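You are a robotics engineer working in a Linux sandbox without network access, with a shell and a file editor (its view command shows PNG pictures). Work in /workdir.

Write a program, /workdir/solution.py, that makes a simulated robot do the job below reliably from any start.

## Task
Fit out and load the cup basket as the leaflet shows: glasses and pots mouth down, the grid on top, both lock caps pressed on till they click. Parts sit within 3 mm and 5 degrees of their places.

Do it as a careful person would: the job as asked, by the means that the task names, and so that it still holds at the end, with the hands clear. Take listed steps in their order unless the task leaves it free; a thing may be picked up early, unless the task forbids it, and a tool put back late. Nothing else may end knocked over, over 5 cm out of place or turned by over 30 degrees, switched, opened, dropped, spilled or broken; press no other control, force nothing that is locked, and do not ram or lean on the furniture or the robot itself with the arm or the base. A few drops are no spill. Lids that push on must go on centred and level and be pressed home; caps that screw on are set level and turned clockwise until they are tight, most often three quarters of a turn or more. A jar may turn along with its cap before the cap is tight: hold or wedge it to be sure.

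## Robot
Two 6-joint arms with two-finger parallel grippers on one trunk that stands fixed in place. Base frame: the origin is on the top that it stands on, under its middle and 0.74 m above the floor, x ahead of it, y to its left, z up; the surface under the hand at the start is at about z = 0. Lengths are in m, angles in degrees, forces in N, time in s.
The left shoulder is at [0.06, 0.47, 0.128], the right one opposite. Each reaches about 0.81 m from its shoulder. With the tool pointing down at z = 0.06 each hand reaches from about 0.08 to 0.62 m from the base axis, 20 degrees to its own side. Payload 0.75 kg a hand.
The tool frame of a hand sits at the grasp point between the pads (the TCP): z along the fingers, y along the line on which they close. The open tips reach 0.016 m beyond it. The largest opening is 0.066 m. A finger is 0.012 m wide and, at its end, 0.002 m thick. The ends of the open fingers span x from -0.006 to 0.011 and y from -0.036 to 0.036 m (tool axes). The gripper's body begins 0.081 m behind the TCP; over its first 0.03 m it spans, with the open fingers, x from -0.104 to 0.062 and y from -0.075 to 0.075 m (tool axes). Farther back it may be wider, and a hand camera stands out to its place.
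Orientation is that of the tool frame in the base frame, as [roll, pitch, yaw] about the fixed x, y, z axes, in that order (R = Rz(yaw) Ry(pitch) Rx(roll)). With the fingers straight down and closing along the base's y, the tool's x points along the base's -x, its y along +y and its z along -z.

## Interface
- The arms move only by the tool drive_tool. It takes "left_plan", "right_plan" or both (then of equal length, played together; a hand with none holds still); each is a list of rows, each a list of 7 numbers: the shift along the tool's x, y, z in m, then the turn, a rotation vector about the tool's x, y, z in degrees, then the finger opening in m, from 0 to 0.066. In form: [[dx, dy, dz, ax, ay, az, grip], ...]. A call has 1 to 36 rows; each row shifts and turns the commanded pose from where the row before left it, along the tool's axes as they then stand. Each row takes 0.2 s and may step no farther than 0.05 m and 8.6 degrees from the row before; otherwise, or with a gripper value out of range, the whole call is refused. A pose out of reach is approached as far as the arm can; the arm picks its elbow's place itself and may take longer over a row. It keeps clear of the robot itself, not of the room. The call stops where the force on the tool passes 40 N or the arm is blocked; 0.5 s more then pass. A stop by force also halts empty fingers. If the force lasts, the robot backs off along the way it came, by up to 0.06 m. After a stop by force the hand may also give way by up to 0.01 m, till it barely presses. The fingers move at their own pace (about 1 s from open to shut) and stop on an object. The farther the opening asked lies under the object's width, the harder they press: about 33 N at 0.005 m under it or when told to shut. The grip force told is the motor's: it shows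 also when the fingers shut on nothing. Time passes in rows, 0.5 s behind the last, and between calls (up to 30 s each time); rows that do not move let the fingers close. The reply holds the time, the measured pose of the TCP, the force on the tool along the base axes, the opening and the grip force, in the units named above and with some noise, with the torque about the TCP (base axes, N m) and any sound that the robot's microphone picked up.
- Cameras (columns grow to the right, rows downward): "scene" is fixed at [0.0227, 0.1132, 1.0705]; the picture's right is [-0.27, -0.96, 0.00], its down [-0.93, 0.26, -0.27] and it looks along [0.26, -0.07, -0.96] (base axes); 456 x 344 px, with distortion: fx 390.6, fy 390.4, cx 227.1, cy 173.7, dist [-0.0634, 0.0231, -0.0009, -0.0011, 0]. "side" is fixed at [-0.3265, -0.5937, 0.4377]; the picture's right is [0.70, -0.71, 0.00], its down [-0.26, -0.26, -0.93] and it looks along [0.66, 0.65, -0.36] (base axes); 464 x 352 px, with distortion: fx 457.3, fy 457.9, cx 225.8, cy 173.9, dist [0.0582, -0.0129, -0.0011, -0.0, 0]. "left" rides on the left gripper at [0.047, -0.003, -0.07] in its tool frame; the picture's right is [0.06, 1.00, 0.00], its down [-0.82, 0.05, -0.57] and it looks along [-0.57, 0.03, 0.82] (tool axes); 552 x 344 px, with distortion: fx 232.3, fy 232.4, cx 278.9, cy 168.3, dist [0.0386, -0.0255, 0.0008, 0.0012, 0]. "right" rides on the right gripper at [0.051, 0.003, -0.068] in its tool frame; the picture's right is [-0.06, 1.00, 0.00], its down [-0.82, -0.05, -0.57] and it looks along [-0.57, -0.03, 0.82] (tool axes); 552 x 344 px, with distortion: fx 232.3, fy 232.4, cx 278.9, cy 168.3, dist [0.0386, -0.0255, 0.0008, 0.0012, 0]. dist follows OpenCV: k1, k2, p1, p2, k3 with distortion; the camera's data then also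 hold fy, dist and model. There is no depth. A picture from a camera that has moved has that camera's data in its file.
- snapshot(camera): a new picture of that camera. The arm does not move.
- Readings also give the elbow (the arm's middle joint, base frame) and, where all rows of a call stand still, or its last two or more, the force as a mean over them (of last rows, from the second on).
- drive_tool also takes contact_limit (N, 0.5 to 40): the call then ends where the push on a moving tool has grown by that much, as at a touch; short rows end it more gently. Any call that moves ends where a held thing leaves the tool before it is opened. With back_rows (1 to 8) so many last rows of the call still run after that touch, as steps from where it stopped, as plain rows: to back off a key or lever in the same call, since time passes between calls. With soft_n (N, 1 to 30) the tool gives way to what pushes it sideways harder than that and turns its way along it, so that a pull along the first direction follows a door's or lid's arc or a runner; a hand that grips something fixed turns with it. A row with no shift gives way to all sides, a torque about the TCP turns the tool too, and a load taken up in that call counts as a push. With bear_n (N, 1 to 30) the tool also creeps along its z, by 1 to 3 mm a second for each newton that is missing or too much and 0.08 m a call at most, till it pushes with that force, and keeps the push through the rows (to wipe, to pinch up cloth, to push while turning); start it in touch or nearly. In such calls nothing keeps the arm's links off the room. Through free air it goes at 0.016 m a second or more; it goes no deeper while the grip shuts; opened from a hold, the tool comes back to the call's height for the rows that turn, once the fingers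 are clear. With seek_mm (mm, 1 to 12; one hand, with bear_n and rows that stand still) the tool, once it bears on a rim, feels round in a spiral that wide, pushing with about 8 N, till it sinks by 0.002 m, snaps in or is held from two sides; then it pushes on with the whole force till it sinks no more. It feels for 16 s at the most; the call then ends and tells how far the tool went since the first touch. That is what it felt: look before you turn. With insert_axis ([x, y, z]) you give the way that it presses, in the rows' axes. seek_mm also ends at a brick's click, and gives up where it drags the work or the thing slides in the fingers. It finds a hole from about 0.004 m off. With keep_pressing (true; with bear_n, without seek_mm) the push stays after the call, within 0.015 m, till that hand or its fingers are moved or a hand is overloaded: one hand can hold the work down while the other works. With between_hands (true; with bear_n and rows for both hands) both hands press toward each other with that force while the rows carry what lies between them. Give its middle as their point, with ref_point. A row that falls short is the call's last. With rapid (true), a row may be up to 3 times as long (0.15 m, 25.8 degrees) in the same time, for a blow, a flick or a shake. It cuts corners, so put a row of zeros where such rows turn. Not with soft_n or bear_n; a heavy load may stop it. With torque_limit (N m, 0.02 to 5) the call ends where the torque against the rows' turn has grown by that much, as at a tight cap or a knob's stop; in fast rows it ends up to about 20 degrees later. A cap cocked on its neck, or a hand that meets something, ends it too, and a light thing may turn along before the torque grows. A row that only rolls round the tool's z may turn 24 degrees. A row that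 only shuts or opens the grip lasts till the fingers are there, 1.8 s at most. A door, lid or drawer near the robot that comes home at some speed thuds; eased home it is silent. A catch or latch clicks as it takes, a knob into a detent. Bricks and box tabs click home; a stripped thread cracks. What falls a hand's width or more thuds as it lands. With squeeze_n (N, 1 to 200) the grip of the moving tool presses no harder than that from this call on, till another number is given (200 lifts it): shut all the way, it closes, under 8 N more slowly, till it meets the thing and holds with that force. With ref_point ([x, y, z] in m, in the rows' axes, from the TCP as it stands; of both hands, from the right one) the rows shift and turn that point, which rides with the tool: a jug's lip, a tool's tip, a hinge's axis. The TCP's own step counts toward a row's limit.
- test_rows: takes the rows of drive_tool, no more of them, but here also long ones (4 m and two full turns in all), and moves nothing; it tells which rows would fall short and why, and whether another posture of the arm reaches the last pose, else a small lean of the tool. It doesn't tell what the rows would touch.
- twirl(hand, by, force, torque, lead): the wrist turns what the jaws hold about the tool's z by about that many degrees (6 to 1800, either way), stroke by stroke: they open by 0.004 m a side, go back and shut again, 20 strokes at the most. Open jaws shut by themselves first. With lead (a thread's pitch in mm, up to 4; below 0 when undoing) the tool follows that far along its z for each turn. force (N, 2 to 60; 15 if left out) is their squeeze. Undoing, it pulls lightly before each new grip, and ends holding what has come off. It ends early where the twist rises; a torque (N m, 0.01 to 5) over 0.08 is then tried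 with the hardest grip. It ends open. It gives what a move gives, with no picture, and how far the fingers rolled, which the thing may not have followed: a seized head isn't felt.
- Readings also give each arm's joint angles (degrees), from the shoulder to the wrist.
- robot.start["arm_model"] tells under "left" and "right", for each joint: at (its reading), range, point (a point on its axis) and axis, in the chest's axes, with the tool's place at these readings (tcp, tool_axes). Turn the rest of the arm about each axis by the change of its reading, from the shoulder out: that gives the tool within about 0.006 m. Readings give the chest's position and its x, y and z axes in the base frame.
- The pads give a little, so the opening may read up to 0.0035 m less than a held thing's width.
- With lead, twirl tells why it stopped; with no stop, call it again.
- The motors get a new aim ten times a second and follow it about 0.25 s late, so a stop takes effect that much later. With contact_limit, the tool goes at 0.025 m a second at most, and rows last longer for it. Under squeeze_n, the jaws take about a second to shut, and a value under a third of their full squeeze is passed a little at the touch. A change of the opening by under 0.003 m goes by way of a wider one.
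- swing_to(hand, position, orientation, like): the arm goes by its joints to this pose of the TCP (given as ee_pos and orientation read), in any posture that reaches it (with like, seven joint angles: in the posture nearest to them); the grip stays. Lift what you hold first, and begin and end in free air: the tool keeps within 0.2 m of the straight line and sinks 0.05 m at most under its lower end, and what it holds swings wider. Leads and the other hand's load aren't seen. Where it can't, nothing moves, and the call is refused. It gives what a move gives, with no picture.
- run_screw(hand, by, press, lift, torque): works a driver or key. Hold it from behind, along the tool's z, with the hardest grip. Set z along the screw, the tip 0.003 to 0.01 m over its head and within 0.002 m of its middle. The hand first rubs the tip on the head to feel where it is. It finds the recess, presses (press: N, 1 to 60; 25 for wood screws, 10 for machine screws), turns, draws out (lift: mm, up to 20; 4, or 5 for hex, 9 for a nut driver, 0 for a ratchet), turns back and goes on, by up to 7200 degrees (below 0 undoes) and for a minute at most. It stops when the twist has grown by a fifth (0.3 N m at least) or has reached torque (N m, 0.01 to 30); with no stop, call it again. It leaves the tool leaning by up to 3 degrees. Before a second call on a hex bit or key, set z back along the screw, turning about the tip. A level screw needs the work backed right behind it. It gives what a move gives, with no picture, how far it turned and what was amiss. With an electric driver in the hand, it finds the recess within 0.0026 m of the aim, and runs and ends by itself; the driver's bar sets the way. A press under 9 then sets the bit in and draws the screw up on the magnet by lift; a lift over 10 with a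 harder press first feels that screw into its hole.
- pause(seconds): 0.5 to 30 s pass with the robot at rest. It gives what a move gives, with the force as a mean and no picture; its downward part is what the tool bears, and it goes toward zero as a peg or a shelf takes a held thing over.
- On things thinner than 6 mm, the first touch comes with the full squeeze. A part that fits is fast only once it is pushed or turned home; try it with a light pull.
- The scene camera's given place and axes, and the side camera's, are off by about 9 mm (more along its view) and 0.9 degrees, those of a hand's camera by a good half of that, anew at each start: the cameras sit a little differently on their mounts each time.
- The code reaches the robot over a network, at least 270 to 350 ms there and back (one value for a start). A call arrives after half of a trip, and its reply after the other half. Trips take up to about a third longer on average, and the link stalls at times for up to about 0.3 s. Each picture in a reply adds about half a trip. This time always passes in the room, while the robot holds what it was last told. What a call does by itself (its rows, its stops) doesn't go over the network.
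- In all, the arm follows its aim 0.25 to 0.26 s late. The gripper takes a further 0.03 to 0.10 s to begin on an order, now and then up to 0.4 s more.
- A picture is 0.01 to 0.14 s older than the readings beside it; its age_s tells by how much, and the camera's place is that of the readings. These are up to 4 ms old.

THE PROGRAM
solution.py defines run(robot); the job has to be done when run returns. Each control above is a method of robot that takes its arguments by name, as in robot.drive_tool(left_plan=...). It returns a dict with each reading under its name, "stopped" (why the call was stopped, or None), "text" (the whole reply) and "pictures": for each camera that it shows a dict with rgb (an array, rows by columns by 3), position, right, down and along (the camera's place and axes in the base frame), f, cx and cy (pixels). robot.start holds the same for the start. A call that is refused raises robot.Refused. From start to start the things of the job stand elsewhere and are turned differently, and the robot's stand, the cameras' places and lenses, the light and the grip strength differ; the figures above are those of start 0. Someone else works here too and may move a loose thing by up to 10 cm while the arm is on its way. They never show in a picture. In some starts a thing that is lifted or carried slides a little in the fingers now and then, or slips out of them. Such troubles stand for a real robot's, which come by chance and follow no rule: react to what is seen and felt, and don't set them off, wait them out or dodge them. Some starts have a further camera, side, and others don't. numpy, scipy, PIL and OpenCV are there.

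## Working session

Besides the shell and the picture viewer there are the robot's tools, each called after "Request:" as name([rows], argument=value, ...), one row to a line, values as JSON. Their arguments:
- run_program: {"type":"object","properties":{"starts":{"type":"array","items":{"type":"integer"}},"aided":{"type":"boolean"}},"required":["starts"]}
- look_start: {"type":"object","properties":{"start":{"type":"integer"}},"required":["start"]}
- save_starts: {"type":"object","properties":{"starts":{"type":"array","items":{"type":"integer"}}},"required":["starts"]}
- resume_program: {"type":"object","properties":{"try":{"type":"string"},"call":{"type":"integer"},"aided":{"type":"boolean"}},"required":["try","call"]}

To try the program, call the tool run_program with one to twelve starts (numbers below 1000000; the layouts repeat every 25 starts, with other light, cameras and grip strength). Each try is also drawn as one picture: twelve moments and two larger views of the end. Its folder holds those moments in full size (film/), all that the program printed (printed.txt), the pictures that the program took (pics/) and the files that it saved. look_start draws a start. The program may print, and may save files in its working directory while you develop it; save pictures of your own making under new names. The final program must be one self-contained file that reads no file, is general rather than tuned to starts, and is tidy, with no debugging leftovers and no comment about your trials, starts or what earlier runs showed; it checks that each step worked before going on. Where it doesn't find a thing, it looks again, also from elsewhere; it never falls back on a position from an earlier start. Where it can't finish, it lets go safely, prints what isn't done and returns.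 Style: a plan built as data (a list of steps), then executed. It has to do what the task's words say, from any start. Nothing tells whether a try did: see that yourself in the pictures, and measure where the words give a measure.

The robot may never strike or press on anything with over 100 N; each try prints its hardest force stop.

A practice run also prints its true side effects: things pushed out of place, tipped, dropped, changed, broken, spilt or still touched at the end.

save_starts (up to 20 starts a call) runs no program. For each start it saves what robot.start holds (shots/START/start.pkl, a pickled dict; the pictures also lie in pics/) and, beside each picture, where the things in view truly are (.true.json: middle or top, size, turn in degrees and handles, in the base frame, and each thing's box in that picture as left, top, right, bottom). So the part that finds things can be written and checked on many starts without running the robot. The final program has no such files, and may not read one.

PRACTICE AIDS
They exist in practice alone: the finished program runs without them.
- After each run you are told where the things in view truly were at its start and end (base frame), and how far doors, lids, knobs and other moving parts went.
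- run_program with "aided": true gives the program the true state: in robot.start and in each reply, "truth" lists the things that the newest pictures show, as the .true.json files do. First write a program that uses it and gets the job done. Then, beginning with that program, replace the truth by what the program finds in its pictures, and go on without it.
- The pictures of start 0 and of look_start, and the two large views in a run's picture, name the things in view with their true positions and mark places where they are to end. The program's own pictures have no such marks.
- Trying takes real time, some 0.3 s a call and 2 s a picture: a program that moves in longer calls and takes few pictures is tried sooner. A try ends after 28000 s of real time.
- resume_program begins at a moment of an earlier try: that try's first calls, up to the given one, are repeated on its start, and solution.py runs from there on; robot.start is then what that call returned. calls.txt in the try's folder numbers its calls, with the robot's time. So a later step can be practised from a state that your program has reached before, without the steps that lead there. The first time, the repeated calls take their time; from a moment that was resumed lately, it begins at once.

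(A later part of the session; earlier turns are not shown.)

```bash
cd /workdir && ls && ls src dev && cat src/a_geometry.py src/b_shapes.py
```

```text
dev
pics
py
runs
shots
solution.py
src
start0
v
dev:
an_servo.py
bask.pkl
bask.py
build.py
cal10.py
ed.py
ex_head.py
fing.py
fit0.py
geo0.py
grid.py
kid.py
kid2.pkl
kid2.py
kid3.py
kin0.py
lib.py
mounts.pkl
s10.pkl
t_servo.py
u.py
w.py

src:
a_geometry.py
b_shapes.py
c_vision.py
d_arm.py
"""Fit out and load the cup basket as its leaflet shows.

Every part has an edge model that is fitted to the pictures. The arms first calibrate
themselves on the basket. Each step of PLAN then finds a part, picks it up, measures how it
sits in the fingers, sets it in its place and checks it there.

Lengths are in mm. A pose is a 4 x 4 matrix; a twist is a shift (mm) and a turn (mrad).
"""
import itertools
from collections import namedtuple

import cv2
import numpy as np
from scipy.optimize import least_squares
from scipy.spatial.transform import Rotation

cv2.setNumThreads(1)


class Trouble(Exception):
    """Something did not go as planned; the step has to be looked at anew."""


# ---------------------------------------------------------------- poses

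norm = np.linalg.norm
inv = np.linalg.inv
X, Y, Z = np.eye(3)


def pose(rotation, position=(0, 0, 0)):
    result = np.eye(4)
    result[:3, :3] = rotation
    result[:3, 3] = position
    return result


def shift(x=0.0, y=0.0, z=0.0):
    return pose(np.eye(3), (x, y, z))


def spin(vector):
    """The rotation matrix of a rotation vector in radians."""
    return cv2.Rodrigues(np.asarray(vector, float))[0]


def turn(axis, degrees):
    return pose(spin(axis * np.radians(degrees)))


def from_twist(twist):
    return pose(spin(twist[3:] / 1000), twist[:3])


def to_twist(frame):
    return np.r_[frame[:3, 3], 1000 * Rotation.from_matrix(frame[:3, :3]).as_rotvec()]


def carry(frame, points):
    return np.asarray(points) @ frame[:3, :3].T + frame[:3, 3]


def bearing(vector):
    return np.degrees(np.arctan2(vector[1], vector[0]))


def wrapped(degrees, period=360):
    return (degrees + period / 2) % period - period / 2


def tilt(frame):
    return np.degrees(np.arccos(np.clip(frame[2, 2], -1, 1)))


def apart(first, second):
    """How far two poses lie apart, seen from above."""
    return norm(first[:2, 3] - second[:2, 3])


def levelled(frame, z):
    return shift(frame[0, 3], frame[1, 3], z) @ turn(Z, bearing(frame[:, 0]))


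def swivelled(frame, degrees):
    """The pose turned about the vertical through its own origin."""
    return pose(spin(Z * np.radians(degrees)) @ frame[:3, :3], frame[:3, 3])


def lattice(*axes):
    return np.array(list(itertools.product(*axes)), float)


# ---------------------------------------------------------------- shapes
# An edge table has a row per point: place, tangent, and the way out of the body.

TABLE = 2.0
FLOOR, RIM, POST_TOP, PIN_TOP, PIN_X, GRID_PLATE = 4.0, 40.5, 72.0, 92.0, 113.0, 5.0


def line(start, end, outward, spacing):
    start, end = np.array(start, float), np.array(end, float)
    length = norm(end - start)
    count = max(1, round(length / spacing))
    points = start + (np.arange(count)[:, None] + 0.5) / count * (end - start)
    return np.c_[points, np.tile(np.r_[(end - start) / length, outward], (count, 1))]


def border(corners, z, spacing, hole=False):
    """The edges of a level face whose corners run anticlockwise."""
    corners = [np.array([x, y, z]) for x, y in corners]
    return np.vstack([line(a, b, np.cross(b - a, -Z if hole else Z) / norm(b - a), spacing)
                      for a, b in zip(corners, corners[1:] + corners[:1])])


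def oblong(half_x, half_y, x=0.0, y=0.0):
    return [(x + i * half_x, y + j * half_y) for i, j in ((1, 1), (-1, 1), (-1, -1), (1, -1))]


def ring(radius, z, count, x=0.0, hole=False):
    angles = np.arange(count) * 2 * np.pi / count
    radial = np.c_[np.cos(angles), np.sin(angles), np.zeros(count)]
    return np.c_[radius * radial + (x, 0, z), np.cross(Z, radial), -radial if hole else radial]


def mesh(columns, rows, length, width, half_x, half_y, z):
    centres = lattice(((np.arange(columns) + 0.5) / columns - 0.5) * length,
                      ((np.arange(rows) + 0.5) / rows - 0.5) * width)
    return np.vstack([border(oblong(half_x, half_y, x, y), z, 20, hole=True) for x, y in centres])


def mirrored(boxes, axis):
    """The boxes (low corner, high corner) together with their mirror images."""
    boxes = np.array(boxes, float)
    return np.sort(np.concatenate([boxes, boxes * (1 - 2 * axis)]), axis=1)


# How a part is held: where the pads go, its width there, the opening to come with, and how far
# it is lifted straight up.
Grip = namedtuple('Grip', 'point width opening rise')


class Shape:
    """A kind of thing, with its origin under its middle.

    `outline` is the edge table it is searched by, `boxes` are the room it takes up, and
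    `turns` are the turns about its axis that leave it the same.
    """
    turns = (0, 180)

    def __init__(self, name, boxes, colour=None, outline=None, details=(), grip=None):
        self.name, self.colour, self.outline, self.details, self.grip = name, colour, outline, details, grip
        self.boxes = np.array(boxes, float)
        self.height = self.boxes[:, 1, 2].max()
        spacing = 12 if self.height < 100 else 25
        self.cloud = np.vstack([
            lattice(*[np.linspace(a, b, 1 + int(np.ceil((b - a - 4) / spacing))) for a, b in zip(*box)])
            for box in self.boxes])
        self.radius = norm(self.cloud[:, :2], axis=1).max()

    def edges(self, eye):
        """The edges that show from a point given in the shape's frame."""
        return np.vstack([self.outline, *self.details])


class Divider(Shape):
    """An upright plate with a grip tab and two half slots, open upward or downward."""

    def __init__(self, name, colour, half, slot, slots_up):
        def notch(z, way):
            return [(slot + way * x, z + way * depth)
                    for x, depth in ((-4.6, 0), (-2.6, 3), (-2.6, 16), (2.6, 16), (2.6, 3), (4.6, 0))]

        corners = [(half, 0), (half, 32)]
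        corners = (corners + notch(32, -1) if slots_up else notch(0, 1) + corners) + [(18, 32), (14, 46)]
        corners += [(-x, z) for x, z in reversed(corners)]
        self.profile = border(corners, 0, 3.5)[:, [0, 2, 1, 3, 5, 4, 6, 8, 7]]
        top = np.vstack([border(oblong((half - 18) / 2, 2, side * (half + 18) / 2), 32, 4) for side in (1, -1)])
        super().__init__(name, [((-half, -2, 0), (half, 2, 32)), ((-16, -2, 32), (16, 2, 46))],
                         colour, top, grip=Grip((0, 0, 32), 4, 20, 55))

    def edges(self, eye):
        found = []
        for face in (Y, -Y):
            rows = self.profile + np.r_[2 * face, 0, 0, 0, face]
            sight = eye - rows[:, :3]
            found.append(rows[(sight @ face > 0) != ((sight * self.profile[:, 6:]).sum(1) > 0)])
        return np.vstack(found)


class Round(Shape):
    """A turned body, given by (radius, height) from the foot up."""
    turns = tuple(range(0, 360, 15))

    def __init__(self, name, colour, profile, grip=None):
        self.profile = profile
        (foot, low), (head, high) = profile[0], profile[-1]
        half = (foot + head) / 2
        super().__init__(name, [((-half, -half, low), (half, half, high))], colour, ring(head, high, 48), grip=grip)
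        self.cloud = np.vstack([ring(r, z, 16)[:, :3] for r, z in np.linspace(profile[0], profile[-1], 4)])
        self.radius = foot

    def edges(self, eye):
        found = [self.outline]
        facing_below = False
        for (foot, low), (head, high) in zip(self.profile, self.profile[1:]):
            slope = (foot - head) / (high - low)
            rows = ring(foot, low, 48)
            facing = ((eye - rows[:, :3]) * (rows[:, 6:] + slope * Z)).sum(1) > 0
            rows[:, 8] = 0 if low > self.profile[0][1] else -1
            found.append(rows[facing != facing_below])
            facing_below = facing
            cosine = (foot - slope * (eye[2] - low)) / max(norm(eye[:2]), 1e-6)
            for side in (1, -1) if abs(cosine) < 0.7 else ():
                radial = spin(Z * (np.arctan2(eye[1], eye[0]) + side * np.arccos(cosine)))[:, 0]
                found.append(line(foot * radial + low * Z, head * radial + high * Z, radial, foot / 4))
        return np.vstack(found)


def finger_shape(opening):
    """The outlines of the fingers as the hand's camera sees them, in the tool frame."""
    strokes = (((-2.4, 0.25, 13), (-21.6, 5.62, -40), -Y), ((9.05, 3.03, 13), (18, 22.94, -32), X),
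               ((6.1, -0.05, 15.65), (-0.9, -0.09, 15.56), -Y))
    one = np.vstack([line(a, b, outward, 2) for a, b, outward in strokes])
    one[:, 1] += opening / 2
    return Shape('fingers', [((0, 0, 900), (4, 4, 904))], 'dark', np.vstack([one, one * np.tile((1, -1, 1), 3)]))


def hand_boxes(opening):
    """The room that a hand takes up, in the tool frame."""
    finger = np.array([((-4, 0, 8), (11, 5, 16)), ((-7, 0, 0), (12, 9, 8)), ((-12, 1, -15), (15, 15, 0)),
                       ((-27, 3, -81), (28, 26, -15))]) + Y * opening / 2
    body = [((30, -18, -111), (62, 18, -64)), ((-45, -75, -150), (45, 75, -81)),
            ((-110, -32, -170), (0, 32, -81)), ((-40, -45, -240), (40, 45, -150))]
    return np.concatenate([mirrored(finger, Y), body])


BASKET = Shape(
    'basket',
    np.concatenate([mirrored([((-104, 94, 0), (104, 98, RIM))], Y),
                    mirrored([((100, -98, 0), (104, 98, RIM)), ((103, -22, 0), (122, 22, POST_TOP)),
                              ((PIN_X - 4, -4, POST_TOP), (PIN_X + 4, 4, PIN_TOP))], X)]),
    'pale',
    np.vstack([border(oblong(104, 98), RIM, 5), border(oblong(100, 94), RIM, 5, hole=True)]
              + [border(oblong(9.5, 22, x), POST_TOP, 4) for x in (112.5, -112.5)]),
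    [mesh(18, 16, 200, 188, 3.3, 3.6, FLOOR)],
    Grip((112.5, 0, 60), 44, 62, 50))
GRID = Shape(
    'grid',
    [((-102, -88, 0), (102, 88, GRID_PLATE)), ((-113, -58, 0), (113, 58, GRID_PLATE)),
     ((-124, -28, 0), (124, 28, GRID_PLATE)), ((-29, -6.5, 0), (29, 6.5, 30))],
    'blue',
    border([(124, -25), (124, 25), (102, 88), (-102, 88), (-124, 25), (-124, -25), (-102, -88), (102, -88)],
           GRID_PLATE, 4),
    [mesh(14, 12, 188, 160, 4.47, 4.47, GRID_PLATE)] + [ring(4.6, GRID_PLATE, 16, x, True) for x in (PIN_X, -PIN_X)],
    Grip((0, 0, 16), 12, 36, 42))
LONG_DIVIDER = Divider('long divider', 'blue', 99, 34, slots_up=True)
CROSS_DIVIDER = Divider('cross divider', 'yellow', 93, 32, slots_up=False)
CREAM_POT = Round('cream pot', 'grey', [(23.5, 0), (18.5, 58)], Grip((0, 0, 43), 40.5, 58, 65))
SAUCE_POT = Round('sauce pot', 'grey', [(23.5, 0), (19, 56)], Grip((0, 0, 43), 41, 58, 65))
GLASS = Round('shot glass', 'green', [(23.5, 0), (17, 62)], Grip((0, 0, 46), 38.5, 58, 65))
CAP = Round('lock cap', 'red', [(11, 0), (10, 18)], Grip((0, 0, 11), 21.5, 40, 35))
PIN = Round('pin', 'pale', [(4, 0), (4, 11), (2.5, 15)])
LEAFLET = Shape('leaflet', [((-12, -230, 0), (-8, 230, 330))], 'paper',
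                np.vstack([line((0, -210, 0), (0, 210, 0), -Z, 5)]
                          + [line(210 * side, 210 * side + 200 * Z, side, 5) for side in (Y, -Y)]))
LEAFLET_LEAN = 30
MAST = Shape('mast', [((-50, -50, 0), (50, 50, 50)), ((-50, -30, 50), (30, 30, 400))])
ARM_BASE = Shape('arm base', [((-100, -95, 0), (95, 95, 20)), ((-60, -60, 20), (60, 60, 170))])
CUPS = (CREAM_POT, SAUCE_POT, GLASS)
DIVIDERS = (LONG_DIVIDER, CROSS_DIVIDER)
RACK = 5.0


class Thing:
    """A shape at a pose; `quality` tells how well the pictures bore it out."""

    def __init__(self, shape, frame, quality=1.0):
        self.shape, self.frame, self.quality = shape, frame, quality
```

```bash
cd /workdir && cat src/c_vision.py
```

```text
# ---------------------------------------------------------------- vision

# A shape is brighter than its surroundings in its channel; in 'grey' it may be darker too.
CHANNELS = {
    'grey': lambda r, g, b: (r + g + b) / 3,
    'dark': lambda r, g, b: -(r + g + b) / 3,
    'pale': lambda r, g, b: np.minimum(r + g, g + b) / 2 - abs(r - b) / 4,
    'paper': lambda r, g, b: 2 * r + 2 * g - 3.5 * b,
    'blue': lambda r, g, b: np.maximum(b - r, 0),
    'yellow': lambda r, g, b: np.maximum(np.minimum(r, g) - b, 0),
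    'green': lambda r, g, b: 2 * np.maximum(g - np.maximum(r, b), 0),
    'red': lambda r, g, b: np.maximum(np.minimum(r - g, r - 2 * g + b), 0),
}
FINGER_HULLS = ([(8.7, 0, 15.8), (-1.6, 0, 15.8), (8.7, 2.2, 15.8), (18.6, 24.5, -35), (-28, 7.5, -58), (18, 6, -58)],
                [(18, 5, -35), (18.6, 25, -35), (27, 23, -47), (29, 22, -53), (26, 22, -60), (19, 22, -62),
                 (27, 6, -47), (-28, 7.5, -60)])


def sample(image, pixels):
    flat = pixels.reshape(len(pixels), -1, 2).astype(np.float32)
    values = cv2.remap(image, flat, None, cv2.INTER_LINEAR, borderMode=cv2.BORDER_REPLICATE)
    return values.reshape(pixels.shape[:-1] + image.shape[2:])


def hidden(eye, points, things):
    """Which points lie behind one of the things, seen from the eye."""
    result = np.zeros(len(points), bool)
    for thing in things:
        local = inv(thing.frame)
        starts = carry(local, points).T
        rays = carry(local, eye)[:, None] - starts + 1e-9
        skin = 1 / norm(rays, axis=0)
        for low, high in thing.shape.boxes:
            a, b = (low[:, None] - starts) / rays, (high[:, None] - starts) / rays
            result |= np.minimum(np.maximum(a, b).min(0), 1) > np.maximum(np.minimum(a, b).max(0), skin)
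    return result


class Shot:
    """A picture with the pose of its camera."""

    def __init__(self, picture, frame=None):
        self.picture = picture
        self.frame = self.told_frame(picture) if frame is None else frame
        rgb = picture['rgb'].astype(np.float32)
        few = rgb[::4, ::4].reshape(-1, 3) + 1
        brightness = few.mean(1)
        plain = (brightness > np.percentile(brightness, 30)) & (few.max(1) < 250) & (np.ptp(few, axis=1) < 0.3 * brightness)
        cast = np.median(few[plain] / brightness[plain, None], axis=0) if plain.any() else np.ones(3, np.float32)
        self.rgb = rgb / cast
        self.blocked = np.ones(rgb.shape[:2], np.uint8)
        self.blocked[4:-4, 4:-4] = 0
        self.channels = {}

    @staticmethod
    def told_frame(picture):
        axes = np.array([picture['right'], picture['down'], picture['along']], float).T
        return pose(Rotation.from_matrix(axes).as_matrix(), 1000 * np.array(picture['position']))

    @property
    def eye(self):
        return self.frame[:3, 3]

    def block_fingers(self, tool, opening):
        mask = np.zeros_like(self.blocked)
        for hull, side in itertools.product(FINGER_HULLS, (1, -1)):
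            corners = (np.array(hull) + Y * opening / 2) * (1, side, 1)
            points = np.vstack([corners + share * (corner - corners) for corner in corners for share in (0, 0.25, 0.5)])
            pixels = np.clip(self.project(carry(tool, points)), -2000, 2000).astype(np.int32)
            cv2.fillConvexPoly(mask, cv2.convexHull(pixels), 1)
        self.blocked |= cv2.dilate(mask, np.ones((7, 7), np.uint8))

    def project(self, points):
        local = (points - self.eye) @ self.frame[:3, :3]
        depth = np.maximum(local[..., 2], 1)
        x, y = local[..., 0] / depth, local[..., 1] / depth
        lens = self.picture
        k1, k2, p1, p2 = lens.get('dist', (0, 0, 0, 0))[:4]
        r2 = np.minimum(x * x + y * y, 2.6)
        gain = 1 + k1 * r2 + k2 * r2 * r2 + 2 * p1 * np.clip(y, -2, 2) + 2 * p2 * np.clip(x, -2, 2)
        return np.stack([lens['f'] * (x * gain + p2 * r2) + lens['cx'],
                         lens.get('fy', lens['f']) * (y * gain + p1 * r2) + lens['cy']], -1)

    def shows(self, pixels):
        height, width = self.blocked.shape
        rows = np.clip(pixels[..., 1], 0, height - 1).astype(int)
        return self.blocked[rows, np.clip(pixels[..., 0], 0, width - 1).astype(int)] == 0

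    def channel(self, colour):
        if colour not in self.channels:
            self.channels[colour] = cv2.GaussianBlur(CHANNELS[colour](*cv2.split(self.rgb)), (0, 0), 0.6)
        return self.channels[colour]

    def trace(self, shape, frame, covers=()):
        """The shape's visible edge points (its own frame), their pixels and outward normals."""
        rows = shape.edges(carry(inv(frame), self.eye))
        rows = rows[self.shows(self.project(carry(frame, rows[:, :3])))]
        if shape.details:
            covers = [*covers, Thing(shape, frame)]
        rows = rows[~hidden(self.eye, carry(frame, rows[:, :3]), covers)]
        pixels, ahead, outside = (self.project(carry(frame, rows[:, :3] + 0.1 * step))
                                  for step in (0, rows[:, 3:6], rows[:, 6:]))
        return rows[:, :3], pixels, outward_normals(ahead - pixels, outside - pixels)

    def edge_offsets(self, colour, pixels, normals, span):
        """How far along each normal the likeliest edge lies (pixels); nan where there is none."""
        steps = np.arange(-span - 1, span + 1.01, 0.5)
        probes = pixels[:, None] + steps[:, None] * normals[:, None]
        sideways = (normals[:, ::-1] * (1, -1))[:, None]
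        profile = sum(sample(self.channel(colour), probes + k * sideways) for k in (-1, 0, 1)) / 3
        fall = profile[:, :-2] - profile[:, 2:]
        if colour == 'grey':
            fall = abs(fall)
        before, here, after, steps = fall[:, :-2], fall[:, 1:-1], fall[:, 2:], steps[2:-2]
        merit = np.where((here >= before) & (here > after) & (here > 2.5), here, 0) ** 0.5
        best = (np.arange(len(pixels)), (merit * np.exp(-0.5 * (steps / span) ** 2)).argmax(1))
        bend = np.minimum(before[best] - 2 * here[best] + after[best], -1e-6)
        return np.where(merit[best] > 0, steps[best[1]] + 0.25 * (before[best] - after[best]) / bend, np.nan)


def outward_normals(tangents, outward):
    normals = tangents[:, 1::-1] * (1, -1)
    normals /= norm(normals, axis=1)[:, None] + 1e-12
    return normals * np.sign((normals * outward[:, :2]).sum(1))[:, None]


def edge_field(image, colour, blur):
    """Per pixel, the way out of the bright side as a complex number that saturates with contrast."""
    smooth = cv2.GaussianBlur(image, (0, 0), blur)
    slope = -(cv2.Sobel(smooth, -1, 1, 0) + 1j * cv2.Sobel(smooth, -1, 0, 1)) / 8
    return unsigned(slope / (abs(slope) + 2.5 / blur), colour)


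def unsigned(ways, colour):
    """Directions with their angle doubled where either side of an edge may be the bright one."""
    return ways * ways / (abs(ways) + 1e-9) if colour == 'grey' else ways


def sweep(shot, shape, guess, span, swivels=(0,), count=1, grain=1.0):
    """Slide and swivel the outline about the guess; the best (score, pose) pairs, best first."""
    rows = shape.outline
    level = np.median(carry(guess, rows[:, :3])[:, 2])
    centre = np.r_[guess[:2, 3], level]
    cell = grain * max(norm(shot.eye - centre) / shot.picture['f'], shape.radius / 100)

    def flattened(points):
        return (shot.eye + (points - shot.eye) * ((level - shot.eye[2]) / (points[:, 2:] - shot.eye[2])))[:, :2]

    stencils = []
    for degrees in swivels:
        points, ahead, outside = (flattened(carry(swivelled(guess, degrees), rows[:, :3] + 0.1 * step))
                                  for step in (0, rows[:, 3:6], rows[:, 6:]))
        ways = unsigned(outward_normals(ahead - points, outside - points) @ (1, 1j), shape.colour)
        stencils.append((np.round((points - centre[:2]) / cell).astype(int), ways))
    margin, slide = max(abs(cells).max() for cells, _ in stencils), int(span / cell) + 1
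    ticks = np.arange(-margin - slide, margin + slide + 1) * cell
    pixels = shot.project(np.stack(np.broadcast_arrays(ticks, ticks[:, None], 0), -1) + centre)
    field = edge_field(sample(shot.channel(shape.colour), pixels), shape.colour, 1.0) * shot.shows(pixels)
    field = np.dstack([field.real, field.imag]).astype(np.float32)
    scores = np.full((2 * slide + 1,) * 2, -1, np.float32)
    angles = np.zeros_like(scores)
    for degrees, (cells, ways) in zip(swivels, stencils):
        stencil = np.zeros((2 * margin + 1, 2 * margin + 1, 2), np.float32)
        np.add.at(stencil, (cells[:, 1] + margin, cells[:, 0] + margin), np.c_[ways.real, ways.imag] / len(ways))
        score = cv2.matchTemplate(field, stencil, cv2.TM_CCORR)
        angles[score > scores] = degrees
        scores = np.maximum(score, scores)
    peaks = []
    for _ in range(count):
        row, column = np.unravel_index(scores.argmax(), scores.shape)
        frame = shift((column - slide) * cell, (row - slide) * cell) @ swivelled(guess, angles[row, column])
        peaks.append((float(scores[row, column]), frame))
        covered = (carry(frame, shape.cloud)[:, :2] - centre[:2]) / cell + slide
        hull = cv2.convexHull(np.vstack([covered, (column, row)]).astype(np.int32))
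        cv2.fillConvexPoly(scores, hull, -1)
        cv2.polylines(scores, [hull], True, -1, int(16 / cell) + 1)
    return peaks


def best_of(shots, shape, frames, covers=()):
    """Of poses near the first one, the one whose edges agree best with the pictures."""
    frames = np.array(frames)
    scores = np.zeros(len(frames))
    for shot in shots:
        points, _, normals = shot.trace(shape, frames[0], covers)
        if len(points):
            stride = 1 + len(points) // 300 * 2
            points, ways = points[::stride], unsigned(normals[::stride] @ (1, 1j), shape.colour)
            field = edge_field(shot.channel(shape.colour), shape.colour, 1.5) * (shot.blocked == 0)
            pixels = shot.project(points @ frames[:, :3, :3].transpose(0, 2, 1) + frames[:, None, :3, 3])
            values = sample(np.dstack([field.real, field.imag]).astype(np.float32), pixels)
            scores += values[..., 0] @ ways.real + values[..., 1] @ ways.imag
    return frames[scores.argmax()]


def fit(shots, shape, guess, slack, covers=(), spans=(3, 2, 1.5), pivot=(0, 0, 0)):
    """Refine a pose on the pictures' edges.

    `slack` is how far the guess may be off, as a twist about the pivot in the shape's frame.
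    The quality is the share of the visible edge that was found.
    """
    def moved(twist):
        return guess @ shift(*pivot) @ from_twist(twist) @ shift(*np.negative(pivot))

    def misses(twist):
        frame = moved(twist)
        return np.concatenate([((shot.project(carry(frame, points)) - targets) * normals).sum(1)
                               for shot, points, targets, normals in matches])

    twist, stiffness = np.zeros(6), np.diag(1 / np.square(slack))
    for span in spans:
        matches, visible = [], 0
        for shot in shots:
            points, pixels, normals = shot.trace(shape, moved(twist), covers)
            if len(points):
                offsets = shot.edge_offsets(shape.colour, pixels, normals, span)
                found = ~np.isnan(offsets)
                matches.append((shot, points[found], (pixels + offsets[:, None] * normals)[found], normals[found]))
                visible += len(points)
        if not matches:
            return Thing(shape, guess, 0.0)
        errors = misses(twist)
        slopes = np.stack([misses(twist + 0.01 * axis) - errors for axis in np.eye(6)], 1) / 0.01
        for _ in range(4):
            weighted = slopes.T / (1 + (3 * errors / span) ** 2) / 0.6 ** 2
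            step = -np.linalg.solve(weighted @ slopes + stiffness, weighted @ errors + stiffness @ twist)
            twist, errors = twist + step, errors + slopes @ step
    return Thing(shape, moved(twist), (abs(errors) < 0.8).sum() / max(visible, 0.5 * len(shape.outline)))
```

```bash
cd /workdir && cat src/d_arm.py; cat dev/build.py dev/w.py dev/ed.py; cat py
```

```text
# ---------------------------------------------------------------- arms

DOWN = np.diag([-1.0, 1.0, -1.0])
TOOL_AXES = np.array([[0, 0, 1], [0, 1, 0], [-1, 0, 0]], float)
PAD = np.array([3.0, 0.0, 10.0])
WIDE = 66.0
SOFT, GAIN = 0.002, 0.3
WRIST_REACH = 590.0
JOINT_LOW = np.radians([-170, 12, 0, -100, 12, -165])
JOINT_HIGH = np.radians([170, 175, 155, 100, 121, 165])


def leaning(degrees):
    """A tool pointing down, its fingers swung forward along x by that much."""
    return spin(-Y * np.radians(degrees)) @ DOWN


class Arm:
    """One arm. Its joints read a little off and trail their command; both are made up for here."""

    def __init__(self, robot, name):
        self.robot, self.name = robot, name
        start = robot.start
        model = start['arm_model'][name]
        shoulder, elbow, wrist, tcp = 1000 * np.array([model['point'][i] for i in (1, 3, 5)] + [model['tcp']])
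        self.links = norm([elbow - shoulder, wrist - elbow, tcp - wrist], axis=1)
        self.shoulder = shoulder + 1000 * np.array(start['chest position'])
        self.side = np.sign(self.shoulder[1])
        self.offsets = np.zeros(6)
        self.trim = np.zeros(6)
        self.mount = None
        self.load = None
        self.opening = WIDE
        self.note(start)
        self.aim = self.reading
        self.aim_known = False

    def note(self, reply):
        angles = reply[f'{self.name}_orientation']
        self.reading = pose(Rotation.from_euler('xyz', angles, degrees=True).as_matrix(),
                            1000 * np.array(reply[f'{self.name}_ee_pos']))
        self.joints = self.inverse(self.reading)
        self.width = 1000 * reply[f'{self.name}_grip_width']

    @property
    def tool(self):
        return self.forward(self.joints + self.offsets)

    def forward(self, joints):
        waist, lift, bend, roll, pitch, twirl = joints
        upper = spin(Z * waist) @ spin(-Y * lift)
        fore = upper @ spin(Y * bend)
        hand = fore @ spin(X * roll) @ spin(Y * pitch) @ spin(X * twirl)
        return pose(hand @ TOOL_AXES, self.shoulder + self.links @ [upper[:, 0], fore[:, 0], hand[:, 0]])

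    def wrist(self, tool):
        """The wrist's place, from the shoulder."""
        return tool[:3, 3] - self.links[2] * tool[:3, 2] - self.shoulder

    def inverse(self, tool):
        upper, fore, _ = self.links
        wrist = self.wrist(tool)
        bend = np.arccos(np.clip((wrist @ wrist - upper ** 2 - fore ** 2) / (2 * upper * fore), -1, 1))
        lift = np.arctan2(wrist[2], norm(wrist[:2])) + np.arctan2(fore * np.sin(bend), upper + fore * np.cos(bend))
        waist = np.arctan2(wrist[1], wrist[0])
        rest = (spin(Z * waist) @ spin(Y * (bend - lift))).T @ tool[:3, :3] @ TOOL_AXES.T
        return np.array([waist, lift, bend, np.arctan2(rest[1, 0], -rest[2, 0]),
                         np.arccos(np.clip(rest[0, 0], -1, 1)), np.arctan2(rest[0, 1], rest[0, 2])])

    def reaches(self, tool):
        wrist = self.wrist(tool)
        if norm(wrist) > WRIST_REACH or norm(wrist[:2]) < 120:
            return False
        joints = self.inverse(tool) - self.offsets
        return bool(np.all((JOINT_LOW < joints) & (joints < JOINT_HIGH)))

    def drawn_in(self, tool):
        """The pose, brought toward the shoulder as far as is needed to reach it."""
        wrist = self.wrist(tool)
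        allowed = np.sqrt((WRIST_REACH + 5) ** 2 - wrist[2] ** 2)
        return shift(*wrist[:2] * min(0, allowed / norm(wrist[:2]) - 1)) @ tool

    def lag(self, joints, ways):
        """How far each joint trails its command when it moves the given way (-1 to 1)."""
        reach = norm(self.wrist(self.forward(joints))[:2]) / 500
        sag = np.array([0, 1.35 * reach - 0.18, -0.55, 0, -0.05, 0])
        friction = np.array([0.1, 0.86 * reach - 0.05, 0.35, 0.1, 0.15, 0.1])
        return np.radians(sag + friction * ways) + self.trim

    def resync(self):
        """Give the robot a command that is known exactly."""
        aim = self.forward(self.joints + self.lag(self.joints, np.zeros(6)))
        aim = self.drawn_in(aim)
        angles = Rotation.from_matrix(aim[:3, :3]).as_euler('xyz', degrees=True).round(1)
        position = (aim[:3, 3] / 1000).round(4)
        try:
            reply = self.robot.swing_to(hand=self.name, position=position.tolist(), orientation=angles.tolist())
        except self.robot.Refused:
            return
        self.note(reply)
        self.aim = pose(Rotation.from_euler('xyz', angles, degrees=True).as_matrix(), 1000 * position)
        self.aim_known = not reply['stopped']

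    def drive(self, aims):
        """Send commanded poses, one per row; returns the replies' text."""
        heard, aims = '', list(aims)
        while aims:
            rows = []
            while aims and len(rows) < 36:
                twist = to_twist(inv(self.aim) @ aims[0])
                excess = max(norm(twist[:3]) / 45, norm(twist[3:]) / 140)
                if excess > 1:
                    twist /= np.ceil(excess)
                else:
                    aims.pop(0)
                metres, degrees = (twist[:3] / 1000).round(4), np.degrees(twist[3:] / 1000).round(2)
                self.aim = self.aim @ pose(spin(np.radians(degrees)), 1000 * metres)
                rows.append([*metres.tolist(), *degrees.tolist(), round(float(self.opening) / 1000, 4)])
            try:
                reply = self.robot.drive_tool(**{f'{self.name}_plan': rows})
                self.note(reply)
                heard += reply['text']
                problem = reply['stopped'] or ('out of reach' in reply['text'] and 'a pose was out of reach')
            except self.robot.Refused as refusal:
                problem = str(refusal)
            if problem:
                self.aim = self.forward(self.joints + self.lag(self.joints, np.zeros(6)))
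                self.aim_known = False
                raise Trouble(f'the {self.name} arm stopped: {problem}')
        return heard

    def follow(self, tools):
        """Take the tool through poses, one per row, leading each joint by its lag."""
        path = [self.joints] + [self.inverse(self.drawn_in(tool)) - self.offsets for tool in tools]
        return self.drive([self.forward(joints + self.lag(joints, np.tanh((joints - path[max(i - 3, 0)]) / SOFT)))
                           for i, joints in enumerate(path[1:])])

    def creep(self, tool, pace=4.0):
        """Go straight to a pose close by, at so many mm a row."""
        start = self.tool
        twist = to_twist(inv(start) @ tool)
        count = 1 + int(max(norm(twist[:3]), norm(twist[3:]) / 8) / pace)
        return self.follow([start @ from_twist(twist * (i + 1) / count) for i in range(count)])

    def settle(self, tool, within, point=PAD, pace=4.0):
        """Creep to a pose till a point of the tool frame is within so many mm of where it should be."""
        tool = self.drawn_in(tool)
        for _ in range(8):
            self.creep(tool, pace)
            miss = np.r_[carry(tool, point) - carry(self.tool, point), to_twist(tool @ inv(self.tool))[3:]]
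            if norm(miss * (1, 1, 0.25, 0.02, 0.02, 0.06)) < within:
                return
            self.trim = np.clip(self.trim + GAIN * (self.inverse(tool) - self.offsets - self.joints), -0.012, 0.012)

    def grip(self, opening):
        self.opening = opening
        self.drive([self.aim] * 3)

    def snap(self):
        picture = self.robot.snapshot(camera=self.name)['pictures'][self.name]
        if self.mount is None:
            self.mount = inv(self.reading) @ Shot.told_frame(picture)
        return self.shot_of(picture)

    def shot_of(self, picture):
        shot = Shot(picture, self.tool @ self.mount)
        shot.block_fingers(self.tool, self.width)
        return shot

    def fit_mount(self, pictures):
        """Find how the camera truly sits on the hand, from the fingers in its pictures."""
        shots = [Shot(picture, self.mount) for picture in pictures]
        fingers = finger_shape(self.width)
        steps = np.r_[0:13:1.5, -12:0:1.5]
        frame = best_of(shots, fingers, [shift(*self.mount[:3, :3] @ step) for step in lattice(steps, steps, steps * 1.3)])
        found = fit(shots, fingers, frame, (3, 3, 3, 6, 6, 6), spans=(6, 4, 3, 2, 2), pivot=self.mount[:3, 3])
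        if found.quality < 0.6:
            raise Trouble(f'the {self.name} fingers are not made out')
        self.mount = inv(found.frame) @ self.mount

    def fit_offsets(self, views, basket):
        """Find the joints' offsets from (joint readings, basket seen from the tool) pairs.

        Returns the basket's pose and the worst misfit.
        """
        def misfits(values):
            frame = inv(basket @ from_twist(np.r_[values[6:8], 0, 0, 0, values[8]]))
            return np.concatenate([
                to_twist(frame @ self.forward(joints + values[:6] / 1000) @ seen) * (1, 1, 1, 0.1, 0.1, 0.2)
                for joints, seen in views] + [0.3 * values / (6, 6, 6, 40, 40, 40, 200, 200, 200)])

        best = least_squares(misfits, np.zeros(9), method='lm', max_nfev=60)
        self.offsets = best.x[:6] / 1000
        return basket @ from_twist(np.r_[best.x[6:8], 0, 0, 0, best.x[8]]), abs(best.fun[:-9]).max()


import glob,sys
s=''.join(open(f).read() for f in sorted(glob.glob('/workdir/src/*.py'))).rstrip()+'\n'
open('/workdir/dev/lib.py','w').write(s)
for f in sys.argv[1:]: s+='\n\n'+open(f'/workdir/dev/{f}.py').read()
open('/workdir/solution.py','w').write(s)
import sys,time;sys.path.insert(0,'/workdir/dev')
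import os;os.environ['OPENBLAS_NUM_THREADS']='1'
from u import pickle,json,glob,mont,snaps,zoom,plot
from lib import *
np.set_printoptions(precision=2,suppress=True,linewidth=170)
def over(shot,things,k=1.5,flip=True,covers=(),text=True):
    im=cv2.resize(shot.picture['rgb'],None,fx=k,fy=k,interpolation=cv2.INTER_CUBIC);L=[]
    for t in things:
        P,u,n=shot.trace(t.shape,t.frame,covers)
        if not len(P): continue
        o=shot.edge_offsets(t.shape.colour,u,n,1.5)
        for (x,y),e in zip(u,o): cv2.circle(im,(int((x+.5)*k*16-8),int((y+.5)*k*16-8)),10,(0,255,0) if abs(e)<.8 else (255,0,255),-1,cv2.LINE_AA,4)
        L.append((u.mean(0)*k,'%s %.2f'%(t.shape.name[:5],t.quality)))
    if flip: im=im[::-1,::-1].copy()
    for c,s in L if text else (): cv2.putText(im,s,tuple(int(v) for v in (np.array(im.shape[1::-1])-c if flip else c)),0,.45,(255,255,0),1)
    return im
def xyy(T): return np.r_[T[:3,3],bearing(T[:,0]),tilt(T)]
def sub(f,*pairs):
    import glob
    p=glob.glob(f'/workdir/src/{f}_*.py')[0] if len(f)==1 else f;s=open(p).read()
    for a,b in zip(pairs[::2],pairs[1::2]):
        if isinstance(a,tuple):
            assert s.count(a[0])==1,(s.count(a[0]),a[0]);i=s.index(a[0]);j=s.index(a[1],i+1);s=s[:i]+b+s[j:]
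        else:
            assert s.count(a)==1,(s.count(a),a);s=s.replace(a,b)
    open(p,'w').write(s)
#!/bin/bash
cd /workdir; PYTHONPATH=$PYTHONPATH:/workdir/dev OPENBLAS_NUM_THREADS=1 exec python3 "$@"
```

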